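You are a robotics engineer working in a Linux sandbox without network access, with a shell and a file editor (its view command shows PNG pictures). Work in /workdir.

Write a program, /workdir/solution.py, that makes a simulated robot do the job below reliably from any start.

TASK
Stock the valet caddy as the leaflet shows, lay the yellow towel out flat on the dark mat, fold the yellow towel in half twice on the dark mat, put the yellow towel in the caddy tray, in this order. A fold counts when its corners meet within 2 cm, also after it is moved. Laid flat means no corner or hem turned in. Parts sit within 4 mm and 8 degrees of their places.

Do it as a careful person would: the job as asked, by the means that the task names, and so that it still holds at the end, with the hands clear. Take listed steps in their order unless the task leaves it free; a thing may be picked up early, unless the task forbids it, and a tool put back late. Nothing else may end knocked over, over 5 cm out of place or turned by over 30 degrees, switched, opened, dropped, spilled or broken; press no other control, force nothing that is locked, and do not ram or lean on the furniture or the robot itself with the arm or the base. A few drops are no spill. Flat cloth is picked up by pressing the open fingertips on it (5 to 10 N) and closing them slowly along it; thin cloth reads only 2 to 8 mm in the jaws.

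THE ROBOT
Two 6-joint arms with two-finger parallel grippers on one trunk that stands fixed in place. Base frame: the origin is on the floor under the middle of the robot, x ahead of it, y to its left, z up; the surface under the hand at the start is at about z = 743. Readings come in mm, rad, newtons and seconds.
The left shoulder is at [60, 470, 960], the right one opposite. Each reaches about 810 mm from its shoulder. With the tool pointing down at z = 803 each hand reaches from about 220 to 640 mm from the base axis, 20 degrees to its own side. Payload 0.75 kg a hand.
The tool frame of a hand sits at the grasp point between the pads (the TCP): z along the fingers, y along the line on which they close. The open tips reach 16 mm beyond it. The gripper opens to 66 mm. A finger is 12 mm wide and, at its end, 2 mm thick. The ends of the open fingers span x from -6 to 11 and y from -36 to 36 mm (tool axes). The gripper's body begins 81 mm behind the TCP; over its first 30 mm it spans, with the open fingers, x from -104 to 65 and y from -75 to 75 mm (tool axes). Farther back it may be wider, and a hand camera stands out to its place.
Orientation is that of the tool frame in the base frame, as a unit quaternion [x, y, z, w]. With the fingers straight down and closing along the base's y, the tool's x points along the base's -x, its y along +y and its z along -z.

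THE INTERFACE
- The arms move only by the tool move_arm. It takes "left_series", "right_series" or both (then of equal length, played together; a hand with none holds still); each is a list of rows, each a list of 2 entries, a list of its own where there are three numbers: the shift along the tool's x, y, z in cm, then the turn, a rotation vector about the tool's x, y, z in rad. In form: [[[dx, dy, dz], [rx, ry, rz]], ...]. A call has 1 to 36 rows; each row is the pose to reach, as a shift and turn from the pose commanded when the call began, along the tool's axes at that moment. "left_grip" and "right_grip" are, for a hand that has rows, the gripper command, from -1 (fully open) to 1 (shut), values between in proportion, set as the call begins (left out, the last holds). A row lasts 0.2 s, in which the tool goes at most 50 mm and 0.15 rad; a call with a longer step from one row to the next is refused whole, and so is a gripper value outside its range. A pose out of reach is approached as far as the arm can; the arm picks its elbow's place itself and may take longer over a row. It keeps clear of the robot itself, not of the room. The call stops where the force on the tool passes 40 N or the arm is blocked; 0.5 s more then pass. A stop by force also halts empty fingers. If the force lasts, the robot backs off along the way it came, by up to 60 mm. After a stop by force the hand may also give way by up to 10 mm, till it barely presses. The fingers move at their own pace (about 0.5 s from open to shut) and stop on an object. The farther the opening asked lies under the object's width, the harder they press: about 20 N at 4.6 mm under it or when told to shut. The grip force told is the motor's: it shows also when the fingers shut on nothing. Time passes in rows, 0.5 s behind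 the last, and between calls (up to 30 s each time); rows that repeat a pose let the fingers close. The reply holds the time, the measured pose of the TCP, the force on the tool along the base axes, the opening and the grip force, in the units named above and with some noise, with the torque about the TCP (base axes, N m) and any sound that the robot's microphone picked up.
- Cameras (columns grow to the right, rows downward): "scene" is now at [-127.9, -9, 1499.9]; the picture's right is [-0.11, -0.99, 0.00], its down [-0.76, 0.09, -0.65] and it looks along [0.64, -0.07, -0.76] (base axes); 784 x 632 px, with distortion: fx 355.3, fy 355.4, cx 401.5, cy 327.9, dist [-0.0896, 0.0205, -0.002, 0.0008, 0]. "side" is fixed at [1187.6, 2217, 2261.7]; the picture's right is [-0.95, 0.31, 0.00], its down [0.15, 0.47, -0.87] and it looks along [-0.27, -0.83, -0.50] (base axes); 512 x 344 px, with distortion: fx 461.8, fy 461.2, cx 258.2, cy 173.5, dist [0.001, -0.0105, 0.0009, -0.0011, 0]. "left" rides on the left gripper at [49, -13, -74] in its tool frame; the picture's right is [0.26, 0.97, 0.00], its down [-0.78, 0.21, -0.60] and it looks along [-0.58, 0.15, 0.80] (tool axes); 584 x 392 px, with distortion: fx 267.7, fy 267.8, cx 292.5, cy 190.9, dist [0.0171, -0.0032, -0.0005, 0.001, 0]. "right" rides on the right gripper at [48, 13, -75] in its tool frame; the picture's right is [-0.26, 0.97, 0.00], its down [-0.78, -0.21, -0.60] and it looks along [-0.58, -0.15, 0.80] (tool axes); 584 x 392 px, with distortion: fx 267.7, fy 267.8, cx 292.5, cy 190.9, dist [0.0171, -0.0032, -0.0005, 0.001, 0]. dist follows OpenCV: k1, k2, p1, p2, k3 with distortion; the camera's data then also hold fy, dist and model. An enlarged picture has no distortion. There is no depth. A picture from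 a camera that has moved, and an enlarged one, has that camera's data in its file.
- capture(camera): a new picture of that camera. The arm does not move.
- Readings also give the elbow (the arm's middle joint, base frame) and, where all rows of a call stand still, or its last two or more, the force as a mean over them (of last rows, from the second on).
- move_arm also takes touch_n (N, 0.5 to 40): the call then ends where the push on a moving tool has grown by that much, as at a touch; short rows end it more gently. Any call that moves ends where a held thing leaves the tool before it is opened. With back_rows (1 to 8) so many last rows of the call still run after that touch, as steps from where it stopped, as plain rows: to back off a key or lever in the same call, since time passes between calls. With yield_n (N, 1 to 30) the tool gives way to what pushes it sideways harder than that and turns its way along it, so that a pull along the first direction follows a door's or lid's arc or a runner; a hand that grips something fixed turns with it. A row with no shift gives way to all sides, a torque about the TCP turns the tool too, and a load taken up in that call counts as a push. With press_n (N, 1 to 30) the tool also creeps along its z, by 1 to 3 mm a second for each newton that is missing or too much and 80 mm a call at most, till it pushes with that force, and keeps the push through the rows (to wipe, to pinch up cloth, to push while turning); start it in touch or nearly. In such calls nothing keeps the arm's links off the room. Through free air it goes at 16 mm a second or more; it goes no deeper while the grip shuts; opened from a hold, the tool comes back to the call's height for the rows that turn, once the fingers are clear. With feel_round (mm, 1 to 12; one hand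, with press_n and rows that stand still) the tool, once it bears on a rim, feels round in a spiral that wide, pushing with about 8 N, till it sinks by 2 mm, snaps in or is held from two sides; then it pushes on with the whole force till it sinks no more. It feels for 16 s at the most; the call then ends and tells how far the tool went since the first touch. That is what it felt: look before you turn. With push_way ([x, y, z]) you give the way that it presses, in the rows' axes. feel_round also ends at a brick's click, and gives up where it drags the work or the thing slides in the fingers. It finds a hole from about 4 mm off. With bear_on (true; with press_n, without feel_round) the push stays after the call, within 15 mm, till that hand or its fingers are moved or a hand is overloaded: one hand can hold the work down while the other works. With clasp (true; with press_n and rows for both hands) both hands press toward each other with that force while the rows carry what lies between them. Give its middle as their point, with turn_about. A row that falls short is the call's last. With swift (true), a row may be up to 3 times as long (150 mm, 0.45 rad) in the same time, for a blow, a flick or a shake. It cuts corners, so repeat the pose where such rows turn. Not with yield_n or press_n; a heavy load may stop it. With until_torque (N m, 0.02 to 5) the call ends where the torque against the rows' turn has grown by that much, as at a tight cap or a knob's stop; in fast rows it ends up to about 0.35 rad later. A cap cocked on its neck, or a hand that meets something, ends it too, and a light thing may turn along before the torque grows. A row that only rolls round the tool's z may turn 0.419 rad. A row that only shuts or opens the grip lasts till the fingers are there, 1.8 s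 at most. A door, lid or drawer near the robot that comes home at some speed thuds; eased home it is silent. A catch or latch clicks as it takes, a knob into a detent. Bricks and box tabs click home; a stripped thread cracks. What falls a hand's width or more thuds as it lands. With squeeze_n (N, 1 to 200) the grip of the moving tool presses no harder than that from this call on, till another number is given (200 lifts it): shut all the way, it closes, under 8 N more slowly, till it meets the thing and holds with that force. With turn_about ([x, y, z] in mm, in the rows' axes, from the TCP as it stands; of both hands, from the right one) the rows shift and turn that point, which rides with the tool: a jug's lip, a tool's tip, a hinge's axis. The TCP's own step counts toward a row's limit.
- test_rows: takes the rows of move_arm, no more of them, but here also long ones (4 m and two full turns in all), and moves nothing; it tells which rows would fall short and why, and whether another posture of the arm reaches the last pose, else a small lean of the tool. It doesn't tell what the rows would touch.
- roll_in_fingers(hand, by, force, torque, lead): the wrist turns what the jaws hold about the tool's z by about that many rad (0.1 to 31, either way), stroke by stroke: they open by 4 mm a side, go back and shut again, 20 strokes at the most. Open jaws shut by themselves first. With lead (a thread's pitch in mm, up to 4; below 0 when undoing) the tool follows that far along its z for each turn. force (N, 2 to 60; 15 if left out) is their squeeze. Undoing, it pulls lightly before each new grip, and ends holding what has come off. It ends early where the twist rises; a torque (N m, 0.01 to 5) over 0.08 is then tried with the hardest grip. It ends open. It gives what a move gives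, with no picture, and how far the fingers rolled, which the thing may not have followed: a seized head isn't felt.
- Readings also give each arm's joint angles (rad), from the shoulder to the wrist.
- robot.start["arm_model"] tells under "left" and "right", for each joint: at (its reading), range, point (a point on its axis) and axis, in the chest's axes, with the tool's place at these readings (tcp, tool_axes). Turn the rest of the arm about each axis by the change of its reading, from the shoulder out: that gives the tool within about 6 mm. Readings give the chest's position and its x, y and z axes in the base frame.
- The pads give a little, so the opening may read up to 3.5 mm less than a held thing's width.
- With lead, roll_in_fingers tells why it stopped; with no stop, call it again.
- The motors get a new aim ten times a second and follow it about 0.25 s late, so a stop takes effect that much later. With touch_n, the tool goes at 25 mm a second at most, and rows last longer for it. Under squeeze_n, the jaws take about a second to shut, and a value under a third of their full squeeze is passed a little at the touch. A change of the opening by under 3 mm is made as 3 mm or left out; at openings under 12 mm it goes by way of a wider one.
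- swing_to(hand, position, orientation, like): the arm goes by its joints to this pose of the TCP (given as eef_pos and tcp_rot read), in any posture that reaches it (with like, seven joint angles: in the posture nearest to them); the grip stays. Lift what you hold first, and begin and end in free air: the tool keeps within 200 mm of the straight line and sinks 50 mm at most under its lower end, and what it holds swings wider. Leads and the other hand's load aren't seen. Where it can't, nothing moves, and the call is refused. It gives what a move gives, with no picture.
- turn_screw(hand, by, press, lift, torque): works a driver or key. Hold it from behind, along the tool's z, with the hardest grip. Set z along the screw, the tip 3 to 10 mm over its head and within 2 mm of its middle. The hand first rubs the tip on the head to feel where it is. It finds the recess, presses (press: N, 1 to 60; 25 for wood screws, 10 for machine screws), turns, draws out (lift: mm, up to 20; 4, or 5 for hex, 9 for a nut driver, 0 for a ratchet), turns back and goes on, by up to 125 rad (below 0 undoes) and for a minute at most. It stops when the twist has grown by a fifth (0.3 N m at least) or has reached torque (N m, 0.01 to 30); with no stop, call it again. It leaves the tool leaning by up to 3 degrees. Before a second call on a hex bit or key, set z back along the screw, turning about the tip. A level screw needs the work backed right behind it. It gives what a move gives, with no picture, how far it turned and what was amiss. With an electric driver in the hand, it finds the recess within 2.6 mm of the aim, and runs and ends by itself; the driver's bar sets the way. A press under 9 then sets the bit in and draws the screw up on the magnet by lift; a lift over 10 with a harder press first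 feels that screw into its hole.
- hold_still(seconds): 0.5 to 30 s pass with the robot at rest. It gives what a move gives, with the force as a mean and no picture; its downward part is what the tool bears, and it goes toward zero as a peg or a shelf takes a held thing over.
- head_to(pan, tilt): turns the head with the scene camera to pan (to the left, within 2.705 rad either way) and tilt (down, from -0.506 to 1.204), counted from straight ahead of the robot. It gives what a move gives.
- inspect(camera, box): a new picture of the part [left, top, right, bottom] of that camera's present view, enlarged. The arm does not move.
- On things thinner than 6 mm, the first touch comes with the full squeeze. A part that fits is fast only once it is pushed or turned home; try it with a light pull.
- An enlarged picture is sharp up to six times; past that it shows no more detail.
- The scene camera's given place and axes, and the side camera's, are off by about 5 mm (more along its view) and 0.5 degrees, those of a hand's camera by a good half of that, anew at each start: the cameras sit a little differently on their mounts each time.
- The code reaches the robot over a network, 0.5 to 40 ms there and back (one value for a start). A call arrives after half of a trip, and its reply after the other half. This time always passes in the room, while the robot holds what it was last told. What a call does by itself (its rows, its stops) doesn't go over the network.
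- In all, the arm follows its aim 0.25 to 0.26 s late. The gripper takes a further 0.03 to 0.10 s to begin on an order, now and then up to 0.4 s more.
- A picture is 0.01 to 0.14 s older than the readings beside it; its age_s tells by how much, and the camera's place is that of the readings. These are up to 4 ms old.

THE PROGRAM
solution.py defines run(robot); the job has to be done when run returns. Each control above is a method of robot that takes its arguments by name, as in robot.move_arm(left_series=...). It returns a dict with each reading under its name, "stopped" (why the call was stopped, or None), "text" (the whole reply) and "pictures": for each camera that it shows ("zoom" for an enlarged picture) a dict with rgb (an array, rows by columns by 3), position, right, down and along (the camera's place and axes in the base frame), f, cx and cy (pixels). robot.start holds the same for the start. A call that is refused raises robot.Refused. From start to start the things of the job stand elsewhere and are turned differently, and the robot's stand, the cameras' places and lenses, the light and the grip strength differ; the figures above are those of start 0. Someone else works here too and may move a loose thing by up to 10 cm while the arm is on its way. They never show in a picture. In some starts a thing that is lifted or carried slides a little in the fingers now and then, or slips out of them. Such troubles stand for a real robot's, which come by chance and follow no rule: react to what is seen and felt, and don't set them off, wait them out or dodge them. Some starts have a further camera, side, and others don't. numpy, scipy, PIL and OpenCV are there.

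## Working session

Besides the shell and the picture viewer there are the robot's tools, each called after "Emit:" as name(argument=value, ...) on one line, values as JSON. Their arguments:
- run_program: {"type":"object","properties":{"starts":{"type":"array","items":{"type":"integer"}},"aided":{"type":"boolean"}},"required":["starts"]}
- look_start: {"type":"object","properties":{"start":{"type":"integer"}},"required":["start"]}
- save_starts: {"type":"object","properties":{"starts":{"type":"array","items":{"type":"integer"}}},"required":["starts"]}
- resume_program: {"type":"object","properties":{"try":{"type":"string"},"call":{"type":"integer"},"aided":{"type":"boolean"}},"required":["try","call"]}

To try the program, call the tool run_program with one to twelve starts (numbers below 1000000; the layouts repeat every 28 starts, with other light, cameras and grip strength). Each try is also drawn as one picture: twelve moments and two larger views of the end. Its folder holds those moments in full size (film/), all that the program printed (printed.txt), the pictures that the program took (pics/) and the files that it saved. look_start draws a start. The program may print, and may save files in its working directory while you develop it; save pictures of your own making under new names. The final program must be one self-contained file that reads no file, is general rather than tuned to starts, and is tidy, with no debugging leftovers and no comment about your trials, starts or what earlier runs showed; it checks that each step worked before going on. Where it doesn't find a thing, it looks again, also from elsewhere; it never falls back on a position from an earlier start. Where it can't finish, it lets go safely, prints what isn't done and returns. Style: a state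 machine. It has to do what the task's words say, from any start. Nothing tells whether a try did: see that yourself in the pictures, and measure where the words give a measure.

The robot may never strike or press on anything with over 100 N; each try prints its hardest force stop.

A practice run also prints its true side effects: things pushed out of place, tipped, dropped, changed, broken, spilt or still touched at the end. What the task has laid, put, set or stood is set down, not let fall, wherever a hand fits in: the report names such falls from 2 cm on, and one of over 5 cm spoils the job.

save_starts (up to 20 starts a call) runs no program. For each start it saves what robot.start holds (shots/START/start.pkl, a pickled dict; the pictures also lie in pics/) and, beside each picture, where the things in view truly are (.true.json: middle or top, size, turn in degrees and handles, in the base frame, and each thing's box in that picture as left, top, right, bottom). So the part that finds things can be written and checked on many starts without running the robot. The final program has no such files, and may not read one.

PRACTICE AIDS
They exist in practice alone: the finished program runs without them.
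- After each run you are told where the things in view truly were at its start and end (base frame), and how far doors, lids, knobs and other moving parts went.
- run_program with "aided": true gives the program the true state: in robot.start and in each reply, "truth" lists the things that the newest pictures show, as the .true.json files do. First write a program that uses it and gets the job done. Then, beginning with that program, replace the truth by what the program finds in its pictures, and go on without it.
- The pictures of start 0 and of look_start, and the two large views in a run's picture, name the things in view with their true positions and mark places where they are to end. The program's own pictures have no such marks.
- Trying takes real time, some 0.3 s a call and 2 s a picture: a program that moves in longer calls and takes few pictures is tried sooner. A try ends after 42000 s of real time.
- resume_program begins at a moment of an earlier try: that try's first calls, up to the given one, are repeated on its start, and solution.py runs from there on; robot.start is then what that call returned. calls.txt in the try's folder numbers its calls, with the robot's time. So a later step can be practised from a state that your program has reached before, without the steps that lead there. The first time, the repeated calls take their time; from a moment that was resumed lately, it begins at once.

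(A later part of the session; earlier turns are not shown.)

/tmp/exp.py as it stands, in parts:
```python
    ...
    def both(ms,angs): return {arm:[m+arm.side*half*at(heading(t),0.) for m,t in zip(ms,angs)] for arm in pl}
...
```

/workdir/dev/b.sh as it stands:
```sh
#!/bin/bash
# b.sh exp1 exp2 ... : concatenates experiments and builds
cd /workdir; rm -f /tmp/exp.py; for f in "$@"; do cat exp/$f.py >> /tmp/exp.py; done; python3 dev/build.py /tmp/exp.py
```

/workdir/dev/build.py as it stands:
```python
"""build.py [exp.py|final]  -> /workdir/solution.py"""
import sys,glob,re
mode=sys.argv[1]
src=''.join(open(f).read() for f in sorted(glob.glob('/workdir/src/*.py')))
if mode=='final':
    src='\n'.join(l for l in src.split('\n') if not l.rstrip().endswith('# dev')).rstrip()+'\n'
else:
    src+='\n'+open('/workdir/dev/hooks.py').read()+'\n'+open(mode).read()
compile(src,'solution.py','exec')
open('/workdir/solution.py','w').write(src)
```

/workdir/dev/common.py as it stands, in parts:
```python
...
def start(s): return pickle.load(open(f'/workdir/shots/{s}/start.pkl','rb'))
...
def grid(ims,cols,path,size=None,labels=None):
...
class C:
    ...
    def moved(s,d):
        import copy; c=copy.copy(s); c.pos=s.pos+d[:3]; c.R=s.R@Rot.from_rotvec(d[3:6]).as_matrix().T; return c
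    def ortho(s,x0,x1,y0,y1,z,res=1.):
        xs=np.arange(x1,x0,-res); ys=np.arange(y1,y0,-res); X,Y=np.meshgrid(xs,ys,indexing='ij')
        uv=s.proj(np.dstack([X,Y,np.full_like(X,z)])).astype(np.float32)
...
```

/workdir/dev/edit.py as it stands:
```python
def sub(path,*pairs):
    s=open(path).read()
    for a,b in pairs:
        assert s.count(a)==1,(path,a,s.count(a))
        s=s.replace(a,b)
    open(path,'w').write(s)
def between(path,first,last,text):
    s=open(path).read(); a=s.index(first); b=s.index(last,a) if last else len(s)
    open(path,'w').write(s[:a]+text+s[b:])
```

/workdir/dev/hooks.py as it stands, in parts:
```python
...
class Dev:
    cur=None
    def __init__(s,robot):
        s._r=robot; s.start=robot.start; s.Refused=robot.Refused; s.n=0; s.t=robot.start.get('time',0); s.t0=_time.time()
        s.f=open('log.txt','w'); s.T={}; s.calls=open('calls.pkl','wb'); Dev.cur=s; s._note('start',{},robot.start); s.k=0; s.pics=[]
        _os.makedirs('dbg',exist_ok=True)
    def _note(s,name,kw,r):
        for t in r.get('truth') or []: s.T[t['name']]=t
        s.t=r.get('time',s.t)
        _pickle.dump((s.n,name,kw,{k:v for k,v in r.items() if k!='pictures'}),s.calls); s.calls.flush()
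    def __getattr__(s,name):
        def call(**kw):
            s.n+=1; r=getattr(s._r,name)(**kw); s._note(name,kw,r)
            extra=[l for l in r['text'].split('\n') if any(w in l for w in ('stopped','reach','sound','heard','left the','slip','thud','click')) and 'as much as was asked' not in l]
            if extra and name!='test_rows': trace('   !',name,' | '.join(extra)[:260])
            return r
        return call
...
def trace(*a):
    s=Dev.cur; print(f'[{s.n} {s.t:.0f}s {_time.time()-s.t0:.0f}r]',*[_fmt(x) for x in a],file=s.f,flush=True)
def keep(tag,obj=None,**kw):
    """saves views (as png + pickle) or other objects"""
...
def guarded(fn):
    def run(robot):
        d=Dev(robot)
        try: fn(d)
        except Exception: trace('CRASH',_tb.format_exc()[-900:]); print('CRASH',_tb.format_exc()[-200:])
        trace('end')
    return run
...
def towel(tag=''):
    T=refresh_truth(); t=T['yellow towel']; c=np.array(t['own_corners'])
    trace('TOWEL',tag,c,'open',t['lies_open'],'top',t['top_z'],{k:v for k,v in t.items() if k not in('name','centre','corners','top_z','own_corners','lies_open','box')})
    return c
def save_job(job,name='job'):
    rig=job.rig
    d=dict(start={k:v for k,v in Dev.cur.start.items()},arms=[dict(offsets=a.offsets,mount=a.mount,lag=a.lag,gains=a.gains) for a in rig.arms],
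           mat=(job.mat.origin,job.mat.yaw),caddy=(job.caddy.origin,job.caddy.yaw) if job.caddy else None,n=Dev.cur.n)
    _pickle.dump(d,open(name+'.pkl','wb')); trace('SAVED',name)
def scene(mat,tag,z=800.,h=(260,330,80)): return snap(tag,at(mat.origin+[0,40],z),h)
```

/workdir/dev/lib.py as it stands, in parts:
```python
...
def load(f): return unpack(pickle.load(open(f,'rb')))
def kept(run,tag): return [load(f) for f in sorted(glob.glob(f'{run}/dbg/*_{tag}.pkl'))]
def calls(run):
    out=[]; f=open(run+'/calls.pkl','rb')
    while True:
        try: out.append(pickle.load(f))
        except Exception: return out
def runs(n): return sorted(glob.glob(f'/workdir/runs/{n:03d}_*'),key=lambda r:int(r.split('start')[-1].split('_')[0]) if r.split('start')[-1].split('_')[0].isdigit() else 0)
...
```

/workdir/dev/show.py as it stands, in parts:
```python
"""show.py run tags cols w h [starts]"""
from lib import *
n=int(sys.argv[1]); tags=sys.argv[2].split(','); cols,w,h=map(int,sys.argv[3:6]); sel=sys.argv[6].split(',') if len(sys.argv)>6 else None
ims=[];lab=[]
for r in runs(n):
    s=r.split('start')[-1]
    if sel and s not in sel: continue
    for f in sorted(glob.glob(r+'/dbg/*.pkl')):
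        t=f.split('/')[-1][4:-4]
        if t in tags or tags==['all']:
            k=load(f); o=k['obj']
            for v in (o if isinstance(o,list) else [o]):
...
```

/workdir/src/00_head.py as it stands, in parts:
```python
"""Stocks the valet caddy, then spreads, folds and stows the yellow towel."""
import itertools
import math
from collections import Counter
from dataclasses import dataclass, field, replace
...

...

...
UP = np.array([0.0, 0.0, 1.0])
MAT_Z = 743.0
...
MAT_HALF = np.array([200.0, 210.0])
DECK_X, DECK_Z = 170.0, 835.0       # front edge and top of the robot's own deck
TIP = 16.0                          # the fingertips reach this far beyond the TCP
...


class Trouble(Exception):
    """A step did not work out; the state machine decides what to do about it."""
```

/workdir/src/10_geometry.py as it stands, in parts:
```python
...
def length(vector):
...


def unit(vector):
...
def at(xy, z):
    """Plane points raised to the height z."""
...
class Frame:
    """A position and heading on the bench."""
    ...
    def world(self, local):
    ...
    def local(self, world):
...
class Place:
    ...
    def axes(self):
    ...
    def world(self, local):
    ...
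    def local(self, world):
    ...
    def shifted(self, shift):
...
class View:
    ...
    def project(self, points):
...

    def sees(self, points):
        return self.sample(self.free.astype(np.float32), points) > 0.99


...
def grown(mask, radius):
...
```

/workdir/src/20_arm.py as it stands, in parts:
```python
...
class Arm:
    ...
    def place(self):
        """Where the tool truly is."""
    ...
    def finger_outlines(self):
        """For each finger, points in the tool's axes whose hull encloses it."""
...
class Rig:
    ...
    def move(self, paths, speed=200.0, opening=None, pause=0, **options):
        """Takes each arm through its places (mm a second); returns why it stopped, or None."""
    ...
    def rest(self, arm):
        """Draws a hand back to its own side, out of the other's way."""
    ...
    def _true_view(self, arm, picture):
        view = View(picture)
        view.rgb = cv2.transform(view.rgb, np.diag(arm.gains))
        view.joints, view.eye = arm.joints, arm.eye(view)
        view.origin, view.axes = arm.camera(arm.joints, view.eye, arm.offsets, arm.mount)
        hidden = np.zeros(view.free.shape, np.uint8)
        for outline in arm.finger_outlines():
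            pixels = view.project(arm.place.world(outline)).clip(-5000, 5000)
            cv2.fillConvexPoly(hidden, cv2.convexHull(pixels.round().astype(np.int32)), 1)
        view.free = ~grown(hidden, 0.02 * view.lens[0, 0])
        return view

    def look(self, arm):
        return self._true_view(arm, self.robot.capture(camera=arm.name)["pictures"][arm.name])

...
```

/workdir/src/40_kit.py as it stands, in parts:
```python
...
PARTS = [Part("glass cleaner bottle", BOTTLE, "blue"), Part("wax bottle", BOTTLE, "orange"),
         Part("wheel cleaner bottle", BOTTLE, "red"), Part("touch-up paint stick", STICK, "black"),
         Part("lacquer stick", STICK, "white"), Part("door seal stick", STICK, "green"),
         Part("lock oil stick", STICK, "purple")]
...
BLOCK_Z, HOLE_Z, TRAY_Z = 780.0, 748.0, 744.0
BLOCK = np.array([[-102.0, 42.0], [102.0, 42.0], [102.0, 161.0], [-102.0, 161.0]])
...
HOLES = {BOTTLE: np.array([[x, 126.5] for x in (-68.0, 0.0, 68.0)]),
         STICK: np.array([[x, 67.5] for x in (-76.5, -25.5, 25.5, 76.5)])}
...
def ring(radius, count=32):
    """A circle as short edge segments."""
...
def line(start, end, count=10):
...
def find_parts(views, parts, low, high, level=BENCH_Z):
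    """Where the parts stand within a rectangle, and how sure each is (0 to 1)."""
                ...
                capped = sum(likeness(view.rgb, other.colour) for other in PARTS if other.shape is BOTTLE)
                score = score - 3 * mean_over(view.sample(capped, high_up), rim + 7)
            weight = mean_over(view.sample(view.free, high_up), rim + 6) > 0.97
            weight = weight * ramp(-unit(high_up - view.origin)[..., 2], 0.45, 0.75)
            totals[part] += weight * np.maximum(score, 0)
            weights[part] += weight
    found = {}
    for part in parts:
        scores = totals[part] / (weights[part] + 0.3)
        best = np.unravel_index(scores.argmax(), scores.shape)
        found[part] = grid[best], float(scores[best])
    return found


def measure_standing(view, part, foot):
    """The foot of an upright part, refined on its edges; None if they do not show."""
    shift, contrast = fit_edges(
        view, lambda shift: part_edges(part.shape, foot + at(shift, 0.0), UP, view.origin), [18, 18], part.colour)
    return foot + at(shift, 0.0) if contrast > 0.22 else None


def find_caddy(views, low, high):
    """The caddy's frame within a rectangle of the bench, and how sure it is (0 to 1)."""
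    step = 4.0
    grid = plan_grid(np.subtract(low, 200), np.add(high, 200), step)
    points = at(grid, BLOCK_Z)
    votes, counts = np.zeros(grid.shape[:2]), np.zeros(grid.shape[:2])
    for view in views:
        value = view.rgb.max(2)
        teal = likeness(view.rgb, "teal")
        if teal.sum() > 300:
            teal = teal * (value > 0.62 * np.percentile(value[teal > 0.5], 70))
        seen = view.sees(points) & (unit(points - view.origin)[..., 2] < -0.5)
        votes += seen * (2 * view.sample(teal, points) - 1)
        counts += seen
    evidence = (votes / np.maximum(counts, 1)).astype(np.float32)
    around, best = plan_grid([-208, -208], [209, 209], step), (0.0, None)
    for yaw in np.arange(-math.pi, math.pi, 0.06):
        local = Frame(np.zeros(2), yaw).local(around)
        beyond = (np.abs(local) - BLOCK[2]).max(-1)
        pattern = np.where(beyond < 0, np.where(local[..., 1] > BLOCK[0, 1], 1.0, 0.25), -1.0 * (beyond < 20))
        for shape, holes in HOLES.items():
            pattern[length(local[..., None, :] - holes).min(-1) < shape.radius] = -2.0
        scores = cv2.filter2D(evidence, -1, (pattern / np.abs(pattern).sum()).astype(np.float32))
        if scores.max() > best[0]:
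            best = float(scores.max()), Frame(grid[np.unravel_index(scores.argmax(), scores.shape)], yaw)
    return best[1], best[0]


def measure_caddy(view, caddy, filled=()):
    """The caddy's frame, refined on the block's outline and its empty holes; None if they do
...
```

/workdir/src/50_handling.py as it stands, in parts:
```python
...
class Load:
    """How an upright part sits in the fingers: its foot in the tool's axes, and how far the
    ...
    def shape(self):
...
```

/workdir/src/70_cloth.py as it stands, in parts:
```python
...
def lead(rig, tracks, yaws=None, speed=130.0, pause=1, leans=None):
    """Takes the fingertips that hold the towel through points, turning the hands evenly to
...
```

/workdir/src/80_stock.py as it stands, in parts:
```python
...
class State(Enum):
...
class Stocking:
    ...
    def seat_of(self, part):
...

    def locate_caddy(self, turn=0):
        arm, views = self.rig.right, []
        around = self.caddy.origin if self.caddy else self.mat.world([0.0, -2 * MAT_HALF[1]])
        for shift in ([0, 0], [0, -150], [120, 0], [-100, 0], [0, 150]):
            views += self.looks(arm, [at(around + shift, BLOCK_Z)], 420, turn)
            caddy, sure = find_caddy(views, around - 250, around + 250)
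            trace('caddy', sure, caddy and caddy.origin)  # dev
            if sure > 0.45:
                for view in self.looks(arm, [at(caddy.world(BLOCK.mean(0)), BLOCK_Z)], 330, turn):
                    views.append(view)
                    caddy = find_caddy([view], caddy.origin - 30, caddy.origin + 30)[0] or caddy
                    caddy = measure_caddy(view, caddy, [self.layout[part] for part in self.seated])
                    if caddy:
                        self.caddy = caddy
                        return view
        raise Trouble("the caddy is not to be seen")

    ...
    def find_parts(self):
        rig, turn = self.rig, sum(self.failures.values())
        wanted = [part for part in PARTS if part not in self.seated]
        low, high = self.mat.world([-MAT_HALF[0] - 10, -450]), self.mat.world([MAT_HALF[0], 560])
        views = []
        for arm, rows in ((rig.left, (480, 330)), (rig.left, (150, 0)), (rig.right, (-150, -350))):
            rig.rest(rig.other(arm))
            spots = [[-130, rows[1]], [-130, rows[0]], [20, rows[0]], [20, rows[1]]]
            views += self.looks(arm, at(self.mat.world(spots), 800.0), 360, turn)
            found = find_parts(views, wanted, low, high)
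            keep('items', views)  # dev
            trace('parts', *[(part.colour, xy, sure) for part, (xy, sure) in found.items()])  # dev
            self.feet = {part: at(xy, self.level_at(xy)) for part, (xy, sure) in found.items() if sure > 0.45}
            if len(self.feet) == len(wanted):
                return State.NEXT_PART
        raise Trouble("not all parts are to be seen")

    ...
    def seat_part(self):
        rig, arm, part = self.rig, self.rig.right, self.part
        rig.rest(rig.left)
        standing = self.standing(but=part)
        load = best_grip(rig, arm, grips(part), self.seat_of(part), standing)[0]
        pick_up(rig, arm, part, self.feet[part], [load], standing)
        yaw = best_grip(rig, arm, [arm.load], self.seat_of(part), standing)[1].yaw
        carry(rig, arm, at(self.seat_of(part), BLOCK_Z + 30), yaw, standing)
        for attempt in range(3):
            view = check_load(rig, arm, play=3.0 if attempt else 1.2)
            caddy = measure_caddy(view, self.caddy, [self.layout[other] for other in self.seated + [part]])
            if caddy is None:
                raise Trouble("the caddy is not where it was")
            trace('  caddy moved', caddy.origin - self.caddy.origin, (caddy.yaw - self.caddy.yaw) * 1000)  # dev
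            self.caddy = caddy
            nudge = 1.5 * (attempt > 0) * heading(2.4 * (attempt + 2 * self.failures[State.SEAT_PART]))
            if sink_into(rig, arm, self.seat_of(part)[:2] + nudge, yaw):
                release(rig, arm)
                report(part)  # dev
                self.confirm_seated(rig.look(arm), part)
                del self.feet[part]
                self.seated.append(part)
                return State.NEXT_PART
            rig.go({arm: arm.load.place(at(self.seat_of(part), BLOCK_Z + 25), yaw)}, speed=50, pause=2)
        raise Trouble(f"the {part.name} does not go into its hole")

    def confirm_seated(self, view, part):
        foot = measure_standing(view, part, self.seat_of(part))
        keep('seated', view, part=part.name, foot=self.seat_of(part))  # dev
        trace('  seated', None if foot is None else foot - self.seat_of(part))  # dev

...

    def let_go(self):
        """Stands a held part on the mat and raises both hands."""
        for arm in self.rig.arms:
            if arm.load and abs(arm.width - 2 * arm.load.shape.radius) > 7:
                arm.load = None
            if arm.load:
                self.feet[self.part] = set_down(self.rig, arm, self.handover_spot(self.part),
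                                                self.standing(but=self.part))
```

View /workdir/view/a.png

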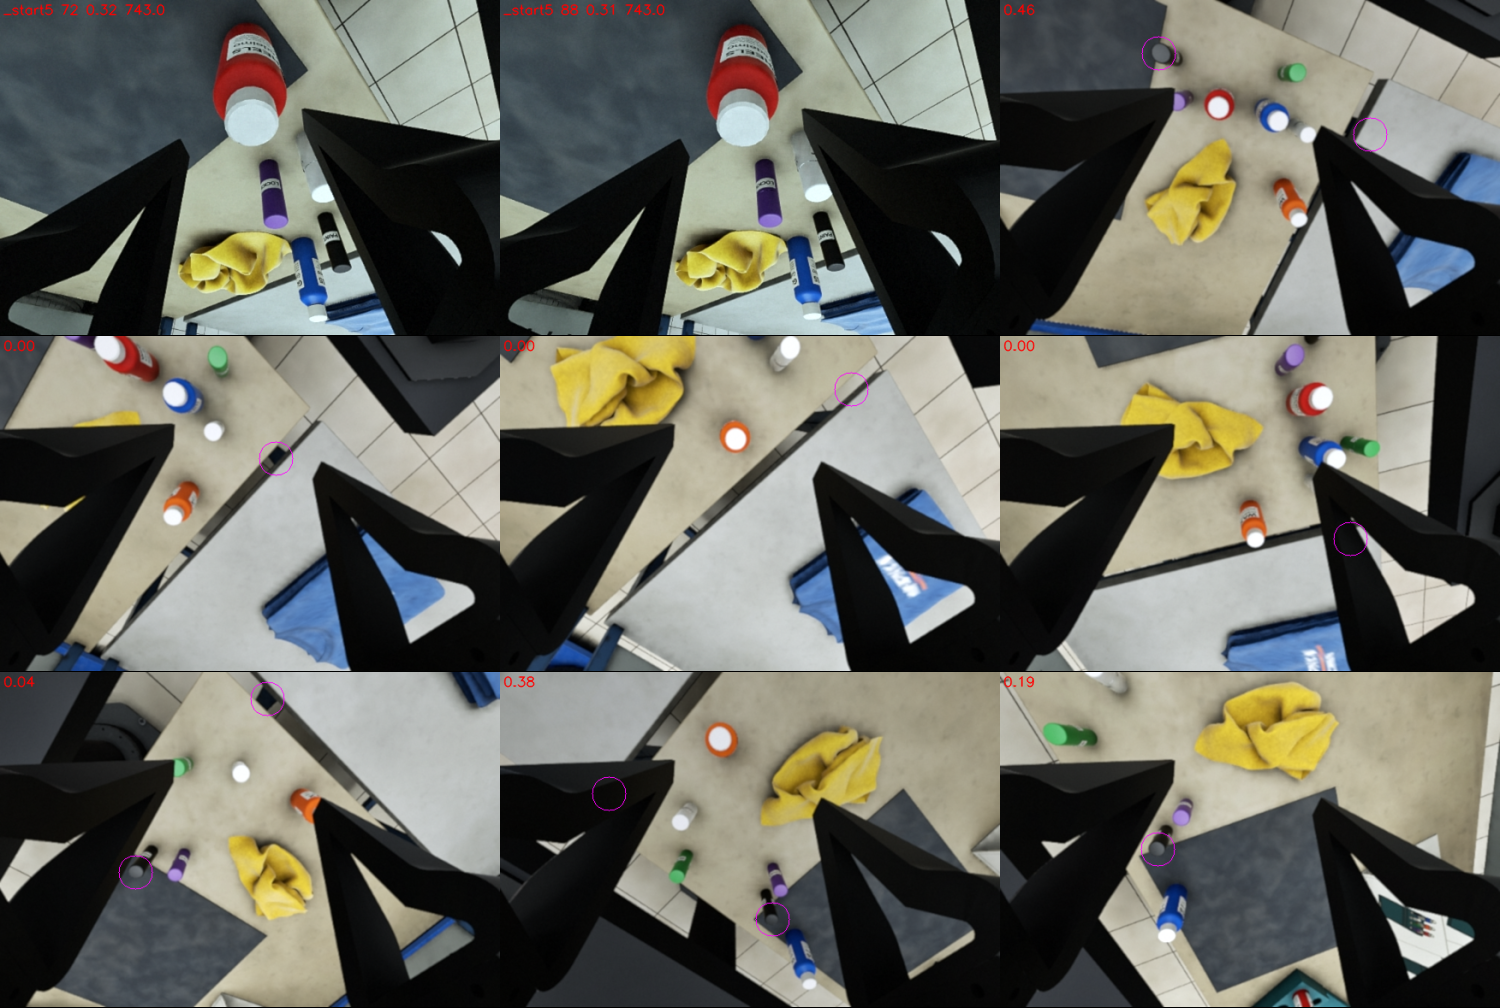

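```bash
cd /workdir/dev && python3 - <<'E'
from edit import *
sub('../src/40_kit.py',
('''        scores = totals[part] / (weights[part] + 0.3)
''','''        scores = totals[part] / (weights[part] + 0.3) * np.all((grid >= low) & (grid <= high), -1)
'''),
('[18, 18], part.colour)','[10, 10], part.colour)'),
('''def find_caddy(views''','''def without(view, shape, foot, axis=UP):
    """A copy of a view in which a part counts as hiding what is behind it."""
    side = unit(np.cross(axis, [1.0, 0.0, 0.0]))
    circle = ring(1.0)[:, 0] @ [side, np.cross(axis, side)]
    sections = ((0.0, shape.radius), (shape.shoulder, shape.radius), (shape.height, shape.top_radius))
    return view.behind([np.vstack([foot + z * axis + (radius + 2) * circle for z, radius in sections])])


def find_caddy(views'''))
sub('../src/10_geometry.py',
('''    def sees(self, points):''','''    def behind(self, bodies):
        """A copy in which convex bodies, each given by points, hide a part of the picture."""
        hidden = np.zeros(self.free.shape, np.uint8)
        for points in bodies:
            pixels = self.project(points).clip(-5000, 5000).round().astype(np.int32)
            cv2.fillConvexPoly(hidden, cv2.convexHull(pixels), 1)
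        view = copy.copy(self)
        view.free = self.free & ~grown(hidden, 0.02 * self.lens[0, 0])
        return view

    def sees(self, points):'''))
sub('../src/00_head.py',('import itertools\n','import copy\nimport itertools\n'))
between('../src/20_arm.py','        hidden = np.zeros(view.free.shape, np.uint8)','    def look(self','''        return view.behind([arm.place.world(outline) for outline in arm.finger_outlines()])

''')
E
cat > t.py <<'E'
from lib import *
import lib
last=[]; lib.trace=lambda *a: last.append(a)
ims=[];lab=[]
for r in runs(19):
    o=[]
    for k in kept(r,'held'):
        t=k['truth']['valet caddy']; F=Frame(np.array(t['centre'][:2]),math.radians(t['yaw'])); tool=k['tool']
        part=[p for p in PARTS if p.name==k['part']][0]; ld=Load(part,np.array(k['load'][0]),k['load'][1]); foot=tool.world(ld.foot)
        if length(F.local(foot)-[0,100])>100 or foot[2]<795: continue
        v=k['obj']; filled=[]; seated=[]
        for p in PARTS:
            c=k['truth'].get(p.name)
            if c and p is not part and length(F.local(c['centre'])-[0,100])<100:
                h=HOLES[p.shape][length(HOLES[p.shape]-F.local(c['centre'])).argmin()]; filled.append(h); seated.append((p.shape,at(F.world(h),HOLE_Z)))
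        h=HOLES[part.shape][length(HOLES[part.shape]-F.local(foot)).argmin()]; filled.append(h)
        a=measure_caddy(v,F,filled); c1=last[-1][1]
        w=without(v,part.shape,foot,tool.axes@ld.axis)
        for s,f in seated: w=without(w,s,f)
        b=measure_caddy(w,F,filled); c2=last[-1][1]
        o.append('%d%s %.2f>%.2f %s'%(k['n'],part.colour[:3],c1,c2,None if b is None else np.round(b.world(h)-F.world(h),1).tolist()))
        if c2<0.4:
            im=w.rgb.copy(); im[~w.free]//=2
            E=[line(BLOCK[i-1],BLOCK[i],10) for i in range(4)]+[hh+ring(s.radius+2,20) for s,hs in HOLES.items() for hh in hs]
            for u in w.project(at((b or F).world(np.concatenate(E)[:,0]),BLOCK_Z)): cv2.circle(im,(int(u[0]),int(u[1])),1,(255,255,0),-1)
            ims.append(im); lab.append(r[-7:]+o[-1][:16])
    print(r[-8:],' | '.join(o).replace(', ',','))
grid(ims[:9],3,'/workdir/view/a.png',size=(500,336),labels=lab[:9])
E
python3 t.py
```

```text
9_start0 83red 0.36>0.43 [-3.9,0.8] | 126blu 0.14>0.40 [-3.9,0.8] | 160blu 0.13>0.41 [-4.2,0.9] | 204blu 0.15>0.42 [-4.0,0.6] | 238blu 0.14>0.42 [-4.4,0.7] | 273blu 0.13>0.41 [-3.9,0.7]
9_start1 81ora 0.24>0.44 [3.3,4.9] | 116ora 0.22>0.43 [3.3,5.2] | 159ora 0.22>0.43 [3.4,5.2] | 193ora 0.22>0.43 [3.3,5.1] | 228ora 0.23>0.43 [2.9,5.0]Traceback (most recent call last):
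  File "/workdir/dev/t.py", line 8, in <module>
    t=k['truth']['valet caddy']; F=Frame(np.array(t['centre'][:2]),math.radians(t['yaw'])); tool=k['tool']
                                                                                                 ~^^^^^^^^
KeyError: 'tool'
```

```bash
cd /workdir/dev && cat > t.py <<'E'
from lib import *
for r in runs(19):
    o=[]
    for k in kept(r,'seated'):
        part=[p for p in PARTS if p.name==k['part']][0]; v=k['obj']; foot=k['foot']
        xy,sure=find_parts([v],[part],foot[:2]-9,foot[:2]+9,HOLE_Z)[part]
        o.append('%s %.2f'%(part.colour[:3],sure))
    print(r[-8:],' '.join(o))
    for k in kept(r,'stock'):
        v=k['obj']; F=k['caddy']; o=[]
        for p in PARTS:
            c=k['truth'][p.name]['centre']; h=HOLES[p.shape][length(HOLES[p.shape]-F.local(c)).argmin()]; f=F.world(h)
            o.append('%s %.2f'%(p.colour[:3],find_parts([v],[p],f-9,f+9,HOLE_Z)[p][1]))
        print('  stock',' '.join(o))
E
python3 t.py; python3 show.py 19 stock,seated 4 400 270 3
```

```text
9_start0 red 0.74
9_start1 
9_start3 ora 0.84 blu 0.85 red 0.83 bla 0.64 whi 0.76 pur 0.76 gre 0.67
  stock blu 0.00 ora 0.67 red 0.78 bla 0.71 whi 0.77 gre 0.74 pur 0.76
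9_start5 red 0.89 ora 0.82 blu 0.89 whi 0.76 pur 0.75 gre 0.66
9_start6 ora 0.90 blu 0.89 red 0.90 gre 0.62 bla 0.63 pur 0.74 whi 0.74
  stock blu 0.90 ora 0.56 red 0.00 bla 0.67 whi 0.77 gre 0.73 pur 0.75
_start12 ora 0.89 blu 0.87 red 0.90 whi 0.76 pur 0.76
8 (392, 584, 3)
```

```bash
cd /workdir/dev && python3 - <<'E'
from edit import *
sub('../src/80_stock.py',
('''        low, high = self.mat.world([-MAT_HALF[0] - 10, -450]), self.mat.world([MAT_HALF[0], 560])
''','''        low, high = self.mat.origin + WORK_AREA
'''),
('''        for arm, rows in ((rig.left, (480, 330)), (rig.left, (150, 0)), (rig.right, (-150, -350))):
''','''        for arm, rows, least in ((rig.left, (480, 330), 0.45), (rig.left, (180, 40), 0.4),
                                 (rig.right, (-100, -350), 0.3)):
'''),
('''if sure > 0.45}
''','''if sure > least}
'''),
('''            caddy = measure_caddy(view, self.caddy, [self.layout[other] for other in self.seated + [part]])
''','''            view = without(view, part.shape, arm.place.world(arm.load.foot))
            caddy = self.refined_caddy(view, self.caddy, part)
'''),
('''                    caddy = measure_caddy(view, caddy, [self.layout[part] for part in self.seated])
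                    if caddy:
                        self.caddy = caddy
                        return view
''','''                    caddy = self.refined_caddy(view, caddy)
                    if caddy:
                        self.caddy = caddy
                        return view
'''),
('''    def locate_caddy(self''','''    def refined_caddy(self, view, caddy, *covering):
        for part in self.seated:
            view = without(view, part.shape, at(caddy.world(self.layout[part]), HOLE_Z))
        return measure_caddy(view, caddy, [self.layout[part] for part in (*self.seated, *covering)])

    def locate_caddy(self'''),
('''                self.confirm_seated(rig.look(arm), part)
                del self.feet[part]
                self.seated.append(part)
                return State.NEXT_PART
''','''                del self.feet[part]
                self.seated.append(part)
                return State.NEXT_PART if self.in_its_hole(rig.look(arm), part) else State.CHECK_STOCK
'''))
between('../src/80_stock.py','    def confirm_seated','    def let_go','''    def in_its_hole(self, view, part):
        seat = self.seat_of(part)
        sure = find_parts([view], [part], seat[:2] - 6, seat[:2] + 6, HOLE_Z)[part][1]
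        trace('  seated', part.colour, sure)  # dev
        return sure > 0.35

    def check_stock(self):
        doubtful = list(self.seated)
        for turn in range(4):
            view = self.locate_caddy(turn)
            keep('stock', view, caddy=self.caddy)  # dev
            doubtful = [part for part in doubtful if not self.in_its_hole(view, part)]
            if not doubtful:
                break
        self.rig.rest(self.rig.right)
        self.seated = [part for part in self.seated if part not in doubtful]
        if doubtful:
            raise Trouble(f"the {doubtful[0].name} does not stand in its hole")
        return State.FIND_TOWEL if len(self.seated) == len(PARTS) else State.FIND_PARTS

''')
sub('../src/00_head.py',('''DECK_X, DECK_Z''','''WORK_AREA = np.array([[-235.0, -480.0], [200.0, 548.0]])    # the bench, from the mat's middle
DECK_X, DECK_Z'''))
E
cd .. && python3 dev/show.py 2>/dev/null; cd dev; python3 show.py 19 p_kite,p_hang1,p_up,p_hang2,p_held 3 500 340 3; grep -n "TOWEL\|pressed\|pinched\|span\|pair\|spread" ../runs/019_start3/log.txt | cut -c1-230
```

```text
5 (636, 784, 3)
266:[386 572s 828r] TOWEL start [[504.0,342.0,741.0],[582.0,278.0,774.0],[580.0,320.0,769.0],[343.0,269.0,742.0]] open 0.28 top 800.00 {}
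270:[394 585s 856r]   pressed [2.77,-0.24,-1.13] [-1.5,0.1,11.7]
271:[395 587s 866r]   pinched [3.6,0.03,-1.01] 2.70
272:[399 596s 908r] TOWEL hang [[333.0,-41.0,898.0],[330.0,-112.0,759.0],[288.0,-130.0,877.0],[328.0,-82.0,1155.0]] open 0.13 top 1162.00 {}
273:[401 603s 936r] TOWEL laid [[361.0,196.0,744.0],[277.0,50.0,744.0],[244.0,174.0,744.0],[340.0,432.0,773.0]] open 0.48 top 780.00 {}
277:[411 618s 997r]   pressed [0.78,1.97,3.12] [-1.8,-4.1,7.0]
278:[412 620s 1005r]   pinched [-2.37,4.7,3.1] 2.40
279:[413 621s 1008r] span 318.32
280:[415 626s 1032r] TOWEL hang1 [[262.0,-22.0,849.0],[223.0,-177.0,1013.0],[196.0,-1.0,824.0],[228.0,201.0,1012.0]] open 0.29 top 1032.00 {}
281:[420 634s 1069r] TOWEL triangle [[359.0,-13.0,744.0],[474.0,-181.0,745.0],[317.0,-12.0,744.0],[515.0,212.0,747.0]] open 0.45 top 786.00 {}
283:[429 655s 1095r] pair 7.51 [[318.2,-11.9],[528.2,211.5]] 2
284:[429 655s 1095r] spread [528.2,211.5] [318.2,-11.9] 0.75 [[-2.33,[0.1,0.11]],[0.82,[0.1,0.11]]]
286:[433 667s 1113r]   pressed [1.18,0.34,0.38] [-9.7,5.7,9.3]
287:[434 669s 1120r]   pinched [1.64,2.66,0.77] 9.70
290:[440 679s 1154r]   pressed [0.22,2.64,1.54] [-3.8,-3.9,13.7]
291:[441 681s 1163r]   pinched [5.6,0.9,1.5] 1.90
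292:[446 688s 1195r] TOWEL hang2 [[537.0,103.0,776.0],[575.0,-202.0,774.0],[546.0,-203.0,1055.0],[533.0,92.0,1029.0]] open 0.11 top 1068.00 {}
293:[450 693s 1216r] TOWEL laid2 [[506.0,112.0,744.0],[549.0,-191.0,744.0],[271.0,-198.0,762.0],[256.0,90.0,749.0]] open 0.82 top 776.00 {}
295:[453 697s 1228r] TOWEL flat? [[506.0,112.0,744.0],[549.0,-191.0,744.0],[250.0,-193.0,744.0],[257.0,89.0,752.0]] open 0.85 top 774.00 {}
```

View /workdir/view/a.png

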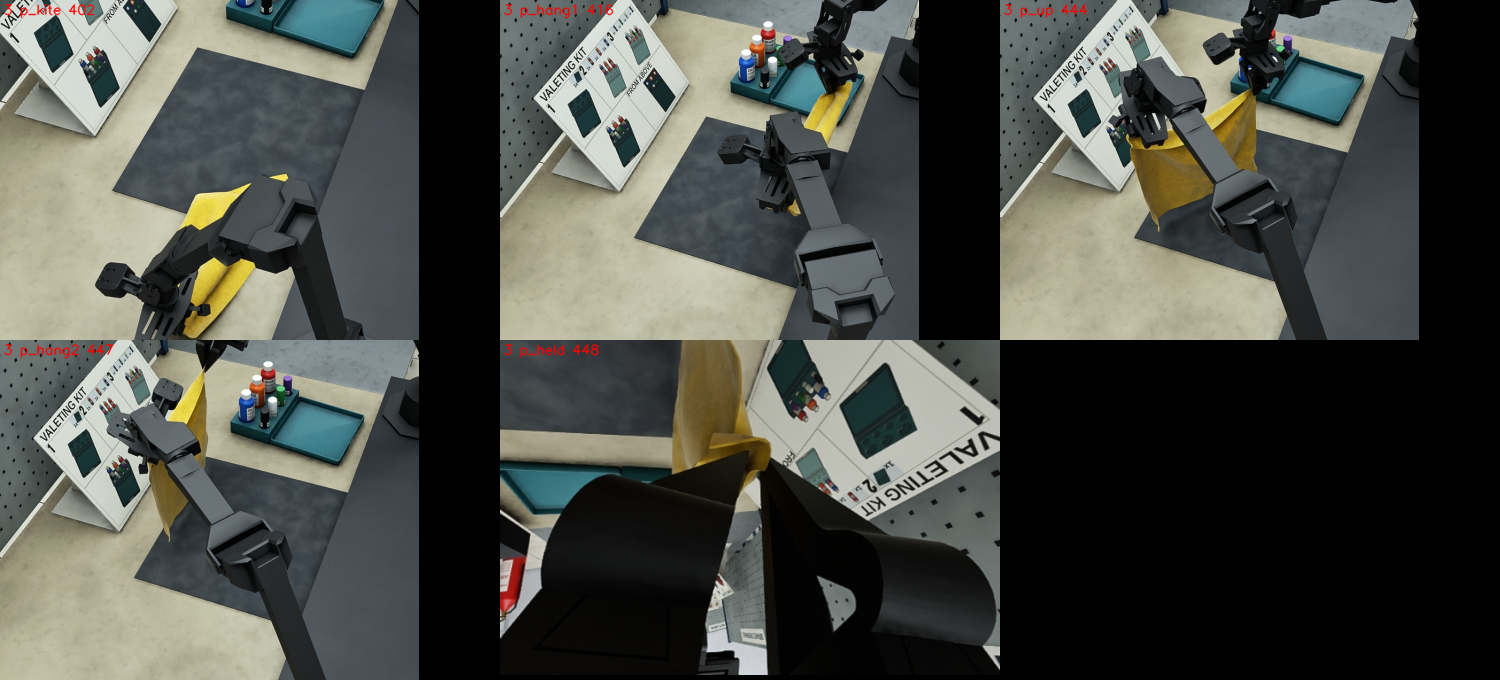

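```bash
cd /workdir && cat > dev/mkres.py <<'E'
"""mkres.py run:call ... -> exp/res.py, the calibration that resumed experiments need"""
from lib import *
import base64
out=[]
for a in sys.argv[1:]:
    run,call=a.split(':'); r='/workdir/runs/'+run; d=pickle.load(open(r+'/job.pkl','rb'))
    off=d.get('first',0)
    rep=[c[3] for c in calls(r) if c[0]+off<=int(call) and 'left_eef_pos' in c[3]][-1]
    st={k:d['start'][k] for k in ('arm_model','chest position')}
    out.append(dict(key=np.r_[rep['left_eef_pos'],rep['right_eef_pos']],start=st,arms=d['arms'],mat=d['mat'],caddy=d['caddy'],call=int(call),name=a))
open('/workdir/exp/res.py','w').write('''
import base64 as _b
_RES=_pickle.loads(_b.b64decode(%r))
def resumed(robot,cls):
    s=robot.start; d=min(_RES,key=lambda d:length(d['key']-np.r_[s['left_eef_pos'],s['right_eef_pos']]))
    robot.start={**s,**d['start'],'pictures':{n:robot.capture(camera=n)['pictures'][n] for n in ('left','right')}}
    job=cls(robot); Dev.first=d['call']; job.resume_name=d['name']; trace('RESUMED',d['name'])
    for a,c in zip(job.rig.arms,d['arms']): a.offsets,a.mount,a.gains=c['offsets'],c['mount'],c['gains']
    job.mat=Frame(*d['mat']); job.caddy=Frame(*d['caddy']); save_job(job)
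    return job
'''%base64.b64encode(pickle.dumps(out)))
E
python3 - <<'E'
import sys; sys.path.insert(0,'dev')
from edit import *
sub('dev/hooks.py',("n=Dev.cur.n)","n=Dev.cur.n,first=Dev.first)"),("    cur=None\n","    cur=None; first=0\n"),("f'[{s.n} ","f'[{s.n+Dev.first} "),
("d=dict(start={k:v for k,v in Dev.cur.start.items()},","d=dict(start={k:v for k,v in Dev.cur.start.items() if k!='pictures'},"))
E
cat > exp/s1.py <<'E'
def main(robot):
    job=resumed(robot,Stocking); rig=job.rig; L,R=rig.arms; mat=job.mat
    half=length(L.place.tip-R.place.tip)/2-2; mid=(L.place.tip+R.place.tip)/2
    top=MAT_Z+265; both=lambda ms:{arm:[m+[0,arm.side*half,0] for m in ms] for arm in rig.arms}
    lead(rig,both([at(mid+[0,-60,0],top),np.array([380,30,top])]),pause=3)
    for k in range(14):
        e=unit(R.place.tip-L.place.tip); p0=R.place
        st=rig.move({R:p0.shifted(8*e)},speed=25,pause=2)
        trace('step',length(R.place.tip-L.place.tip),'moved',(R.place.tip-p0.tip)@e,'F',R.force@e,L.force@e,'w',L.width,R.width,st)
        if k%3==2: towel()
        if min(L.width,R.width)<0.5: break
    scene(mat,'p_hang',900.,(200,300,160))
run=guarded(main)
E
cd dev && python3 mkres.py 019_start3:413 && cd .. && dev/b.sh res s1 && sed -n 410,416p runs/019_start3/calls.txt | cut -c1-150
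```

```text
410 617.1 s move_arm
411 618.4 s move_arm
412 620.5 s move_arm
413 621.2 s move_arm
414 626.5 s move_arm
415 626.5 s capture
416 626.5 s inspect
```

Emit:
resume_program(try="019_start3", call=413, aided=true)

```text
start 3: the program ran to its end; ended at 645 s after 23 calls; force stops 0; side effects: valet towel is still touched; picture: runs/020_start3/film.png
truly, at the start (base frame, mm): valet caddy middle [388.0, -419.0, 760.0], turned -96.0 degrees; glass cleaner bottle middle [223.0, 265.0, 800.0], turned 141.0 degrees; wax bottle middle [310.0, 257.0, 800.0], turned -130.0 degrees; wheel cleaner bottle middle [218.0, 481.0, 800.0], turned -55.0 degrees; touch-up paint stick middle [288.0, 331.0, 782.0], turned -143.0 degrees; lacquer stick middle [192.0, 346.0, 782.0], turned 170.0 degrees; door seal stick middle [320.0, 520.0, 782.0], turned -83.0 degrees; lock oil stick middle [383.0, 431.0, 782.0], turned 105.0 degrees; yellow towel middle [491.0, 307.0, 760.0], its own corners [[504.0, 342.0, 741.0], [582.0, 278.0, 774.0], [580.0, 320.0, 769.0], [343.0, 269.0, 742.0]], 28% lying open; dark mat top [385.0, -10.0, 743.0], turned -90.0 degrees; caddy tray top [329.0, -413.0, 744.0], turned -96.0 degrees
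truly, at the end (base frame, mm): valet caddy middle [388.0, -419.0, 760.0], turned -96.0 degrees; glass cleaner bottle middle [520.0, -364.0, 808.0], turned 83.0 degrees; wax bottle middle [515.0, -432.0, 808.0], turned 149.0 degrees; wheel cleaner bottle middle [507.0, -499.0, 808.0], turned -136.0 degrees; touch-up paint stick middle [463.0, -350.0, 790.0], turned 108.0 degrees; lacquer stick middle [458.0, -399.0, 790.0], turned -147.0 degrees; door seal stick middle [453.0, -451.0, 790.0], turned 128.0 degrees; lock oil stick middle [449.0, -502.0, 790.0], turned -16.0 degrees; yellow towel middle [367.0, -47.0, 1000.0], its own corners [[398.0, -75.0, 911.0], [330.0, -272.0, 1038.0], [363.0, -59.0, 874.0], [362.0, 175.0, 1010.0]], 27% lying open; dark mat top [385.0, -10.0, 743.0], turned -90.0 degrees; caddy tray top [329.0, -413.0, 744.0], turned -96.0 degrees
```

```bash
cd /workdir && cut -c1-170 runs/020_start3/log.txt
```

```text
[415 621s 1r] RESUMED 019_start3:413
[415 621s 1r] SAVED job
[417 628s 32r] step 330.78 moved 6.42 F -9.13 -5.56 w 2.70 2.40 None
[418 629s 37r] step 338.16 moved 7.58 F -8.78 -6.00 w 2.70 2.40 None
[419 630s 42r] step 346.37 moved 8.45 F -9.48 -5.92 w 2.70 2.40 None
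[420 630s 43r] TOWEL  [[400.0,-48.0,870.0],[356.0,-209.0,1025.0],[355.0,-29.0,839.0],[371.0,191.0,1007.0]] open 0.26 top 1045.00 {}
[421 632s 50r] step 352.95 moved 7.07 F -9.48 -5.37 w 2.70 2.40 None
[422 633s 57r] step 359.68 moved 7.64 F -10.54 -3.85 w 2.70 2.40 None
[423 634s 64r] step 365.59 moved 6.57 F -8.55 -3.62 w 2.70 2.40 None
[424 634s 65r] TOWEL  [[407.0,-53.0,883.0],[351.0,-229.0,1027.0],[362.0,-38.0,849.0],[370.0,189.0,1008.0]] open 0.26 top 1047.00 {}
[425 636s 72r] step 370.93 moved 6.28 F -11.45 -2.99 w 2.70 2.40 None
[426 637s 81r] step 375.83 moved 6.13 F -13.16 -1.23 w 2.70 2.40 None
[427 638s 88r] step 381.36 moved 7.00 F -14.36 0.95 w 2.70 2.40 None
[428 638s 89r] TOWEL  [[399.0,-59.0,893.0],[340.0,-246.0,1033.0],[366.0,-43.0,858.0],[367.0,185.0,1008.0]] open 0.26 top 1050.00 {}
[429 640s 97r] step 385.31 moved 5.80 F -16.61 2.83 w 2.70 2.40 None
[430 641s 104r] step 389.48 moved 6.26 F -17.21 4.23 w 2.70 2.40 None
[431 642s 112r] step 392.53 moved 4.94 F -19.29 5.60 w 2.70 2.40 None
[432 642s 113r] TOWEL  [[400.0,-69.0,905.0],[334.0,-261.0,1037.0],[363.0,-53.0,869.0],[364.0,180.0,1009.0]] open 0.27 top 1052.00 {}
[433 644s 120r] step 396.03 moved 5.58 F -21.79 8.17 w 2.70 2.40 None
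[434 645s 128r] step 399.40 moved 5.71 F -22.48 11.25 w 2.70 2.40 None
[436 645s 130r] end
```

```bash
cd /workdir && sed -n '/TOWEL start/,$p' runs/019_start6/log.txt | cut -c1-200 | head -32; cd dev; cat vout.py; python3 vout.py 19 3 480 all
```

```text
[577 905s 1293r] TOWEL start [[589.0,421.0,743.0],[666.0,361.0,750.0],[615.0,404.0,771.0],[452.0,466.0,741.0]] open 0.27 top 814.00 {}
[581 911s 1300r] corner [450.3,467.8] 0.92 [0.47,0.00,0.79,0.00]
[582 914s 1304r]   settle [1.41,-1.49] 1.84 3.32
[583 915s 1308r]   settle [1.79,1.81] -1.35 6.09
[586 919s 1320r]   pressed [3.61,0.2,-0.72] [-1.6,-0.2,13.1]
[587 921s 1330r]   pinched [2.53,-0.55,-0.13] 2.30
[591 931s 1371r] TOWEL hang [[352.0,-56.0,883.0],[340.0,-114.0,754.0],[295.0,-129.0,871.0],[338.0,-91.0,1147.0]] open 0.13 top 1164.00 {}
[593 937s 1397r] TOWEL laid [[352.0,187.0,767.0],[272.0,55.0,744.0],[267.0,184.0,758.0],[347.0,434.0,770.0]] open 0.40 top 787.00 {}
[598 943s 1419r] tip [271.9,58.3] second [330.4,95.6] [-0.6,0.8] 50.57 [0.24,0.18]
[599 948s 1432r]   settle [1.72,-2.57] 2.40 10.25
[600 949s 1437r]   settle [-3.28,-2.36] 11.06 26.43
[603 953s 1455r]   pressed [-0.6,1.7,5.2] [-6.3,-16.5,8.8]
[604 955s 1464r]   pinched [-1.1,3.8,5.2] 2.30
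[605 956s 1468r] span 319.81
[607 960s 1488r] TOWEL hang1 [[269.0,25.0,851.0],[213.0,-127.0,1007.0],[203.0,46.0,825.0],[241.0,250.0,1007.0]] open 0.29 top 1030.00 {}
[612 968s 1520r] TOWEL triangle [[398.0,33.0,744.0],[517.0,-132.0,745.0],[357.0,34.0,744.0],[554.0,253.0,759.0]] open 0.44 top 784.00 {}
[620 986s 1542r] SAVED job_tri
[620 986s 1542r] pair 9.17 [[355.6,35.3],[573.9,245.1]] 2
[620 986s 1542r] corner [355.6,35.3] 0.51 [0.17,0.03,0.47,0.00]
[622 995s 1551r]   settle [4.81,-1.33] -14.04 24.79
[623 996s 1553r]   settle [1.01,-2.73] -16.03 32.32
[626 1000s 1560r]   pressed [2.9,-6.6,9.7] [3.1,-3.8,0.2]
[627 1002s 1563r]   pinched [3.9,-8.3,7.6] 0.00
[628 1002s 1565r] CRASH Traceback (most recent call last):
  File "solution.py", line 1591, in run
    try: fn(d)
         ~~^^^
  File "solution.py", line 1686, in main
    def main(robot): towel_part(stock(robot))
                     ~~~~~~~~~~^^^^^^^^^^^^^^
  File "solution.py", line 1683, in towel_part
    o,c=draw_out(rig,mat,o); save_job(job,'job_tri'); cost,pair,i=best_pair(o,c)
from lib import *
def ortho(views,low,n,z=744.5):
    g=at(plan_grid(low,low+n,1.0),z); tot=np.zeros(g.shape); W=np.zeros(g.shape[:2])
    for v in views:
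        r=g-v.origin; st=-unit(r)[...,2]; w=v.sees(g)*(st>0.6)*(400*st/length(r))**12
        tot+=w[...,None]*v.sample(v.rgb,g); W+=w
    return (tot/(W[...,None]+1e-30)).astype(np.uint8)
def draw(views,around,tr=None,n=520,marks=True):
    o=Outline(views,np.array(around,float)); 
    c=(o.border.min(0)+o.border.max(0))/2 if len(o.border) else np.array(around[:2],float)
    low=np.round(c)-n//2; im=np.ascontiguousarray(ortho(views,low,n)[::-1,::-1])
    px=lambda p:(int(round(n-1-(p[1]-low[1]))),int(round(n-1-(p[0]-low[0]))))
    if marks and len(o.border):
        for p in o.border[::4]: cv2.circle(im,px(p),0,(255,0,0),-1)
        for k in o.corners()[:6]:
            for w,r in zip(k.ways,k.runs): cv2.line(im,px(k.point),px(k.point+w*20),(0,0,255),1)
            cv2.putText(im,'%.1f'%k.flaw,px(k.point-k.inward*22+[-5,12]),0,0.5,(0,255,255),1,cv2.LINE_AA)
    if tr is not None:
        for i,p in enumerate(tr['yellow towel']['own_corners']): cv2.circle(im,px(p),4,(255,0,255),1); cv2.putText(im,'%d:%d'%(i,p[2]-743),px(np.array(p)+[8,-8,0]),0,0.4,(255,255,255),1,cv2.LINE_AA)
    return im,o
if __name__=='__main__':
    n=int(sys.argv[1]); cols=int(sys.argv[2]); sz=int(sys.argv[3]); sel=sys.argv[4].split(',') if len(sys.argv)>4 and sys.argv[4]!='all' else None; which=list(map(int,sys.argv[5].split(','))) if len(sys.argv)>5 else None
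    ims=[];lab=[]
    for r in runs(n):
        s=r.split('start')[-1]
        if sel and s not in sel: continue
        ks=kept(r,'scan')
        for i,k in enumerate(ks):
            if which and i not in which and i-len(ks) not in which: continue
            im,o=draw(k['obj'],k['around'],k['truth'] if 'yellow towel' in k['truth'] else None); ims.append(im); lab.append(f"{s} #{i} n{k['n']} v{len(k['obj'])} a{o.area/SIDE**2:.2f}")
    grid(ims,cols,'/workdir/view/a.png',size=(sz,sz),labels=lab)
```

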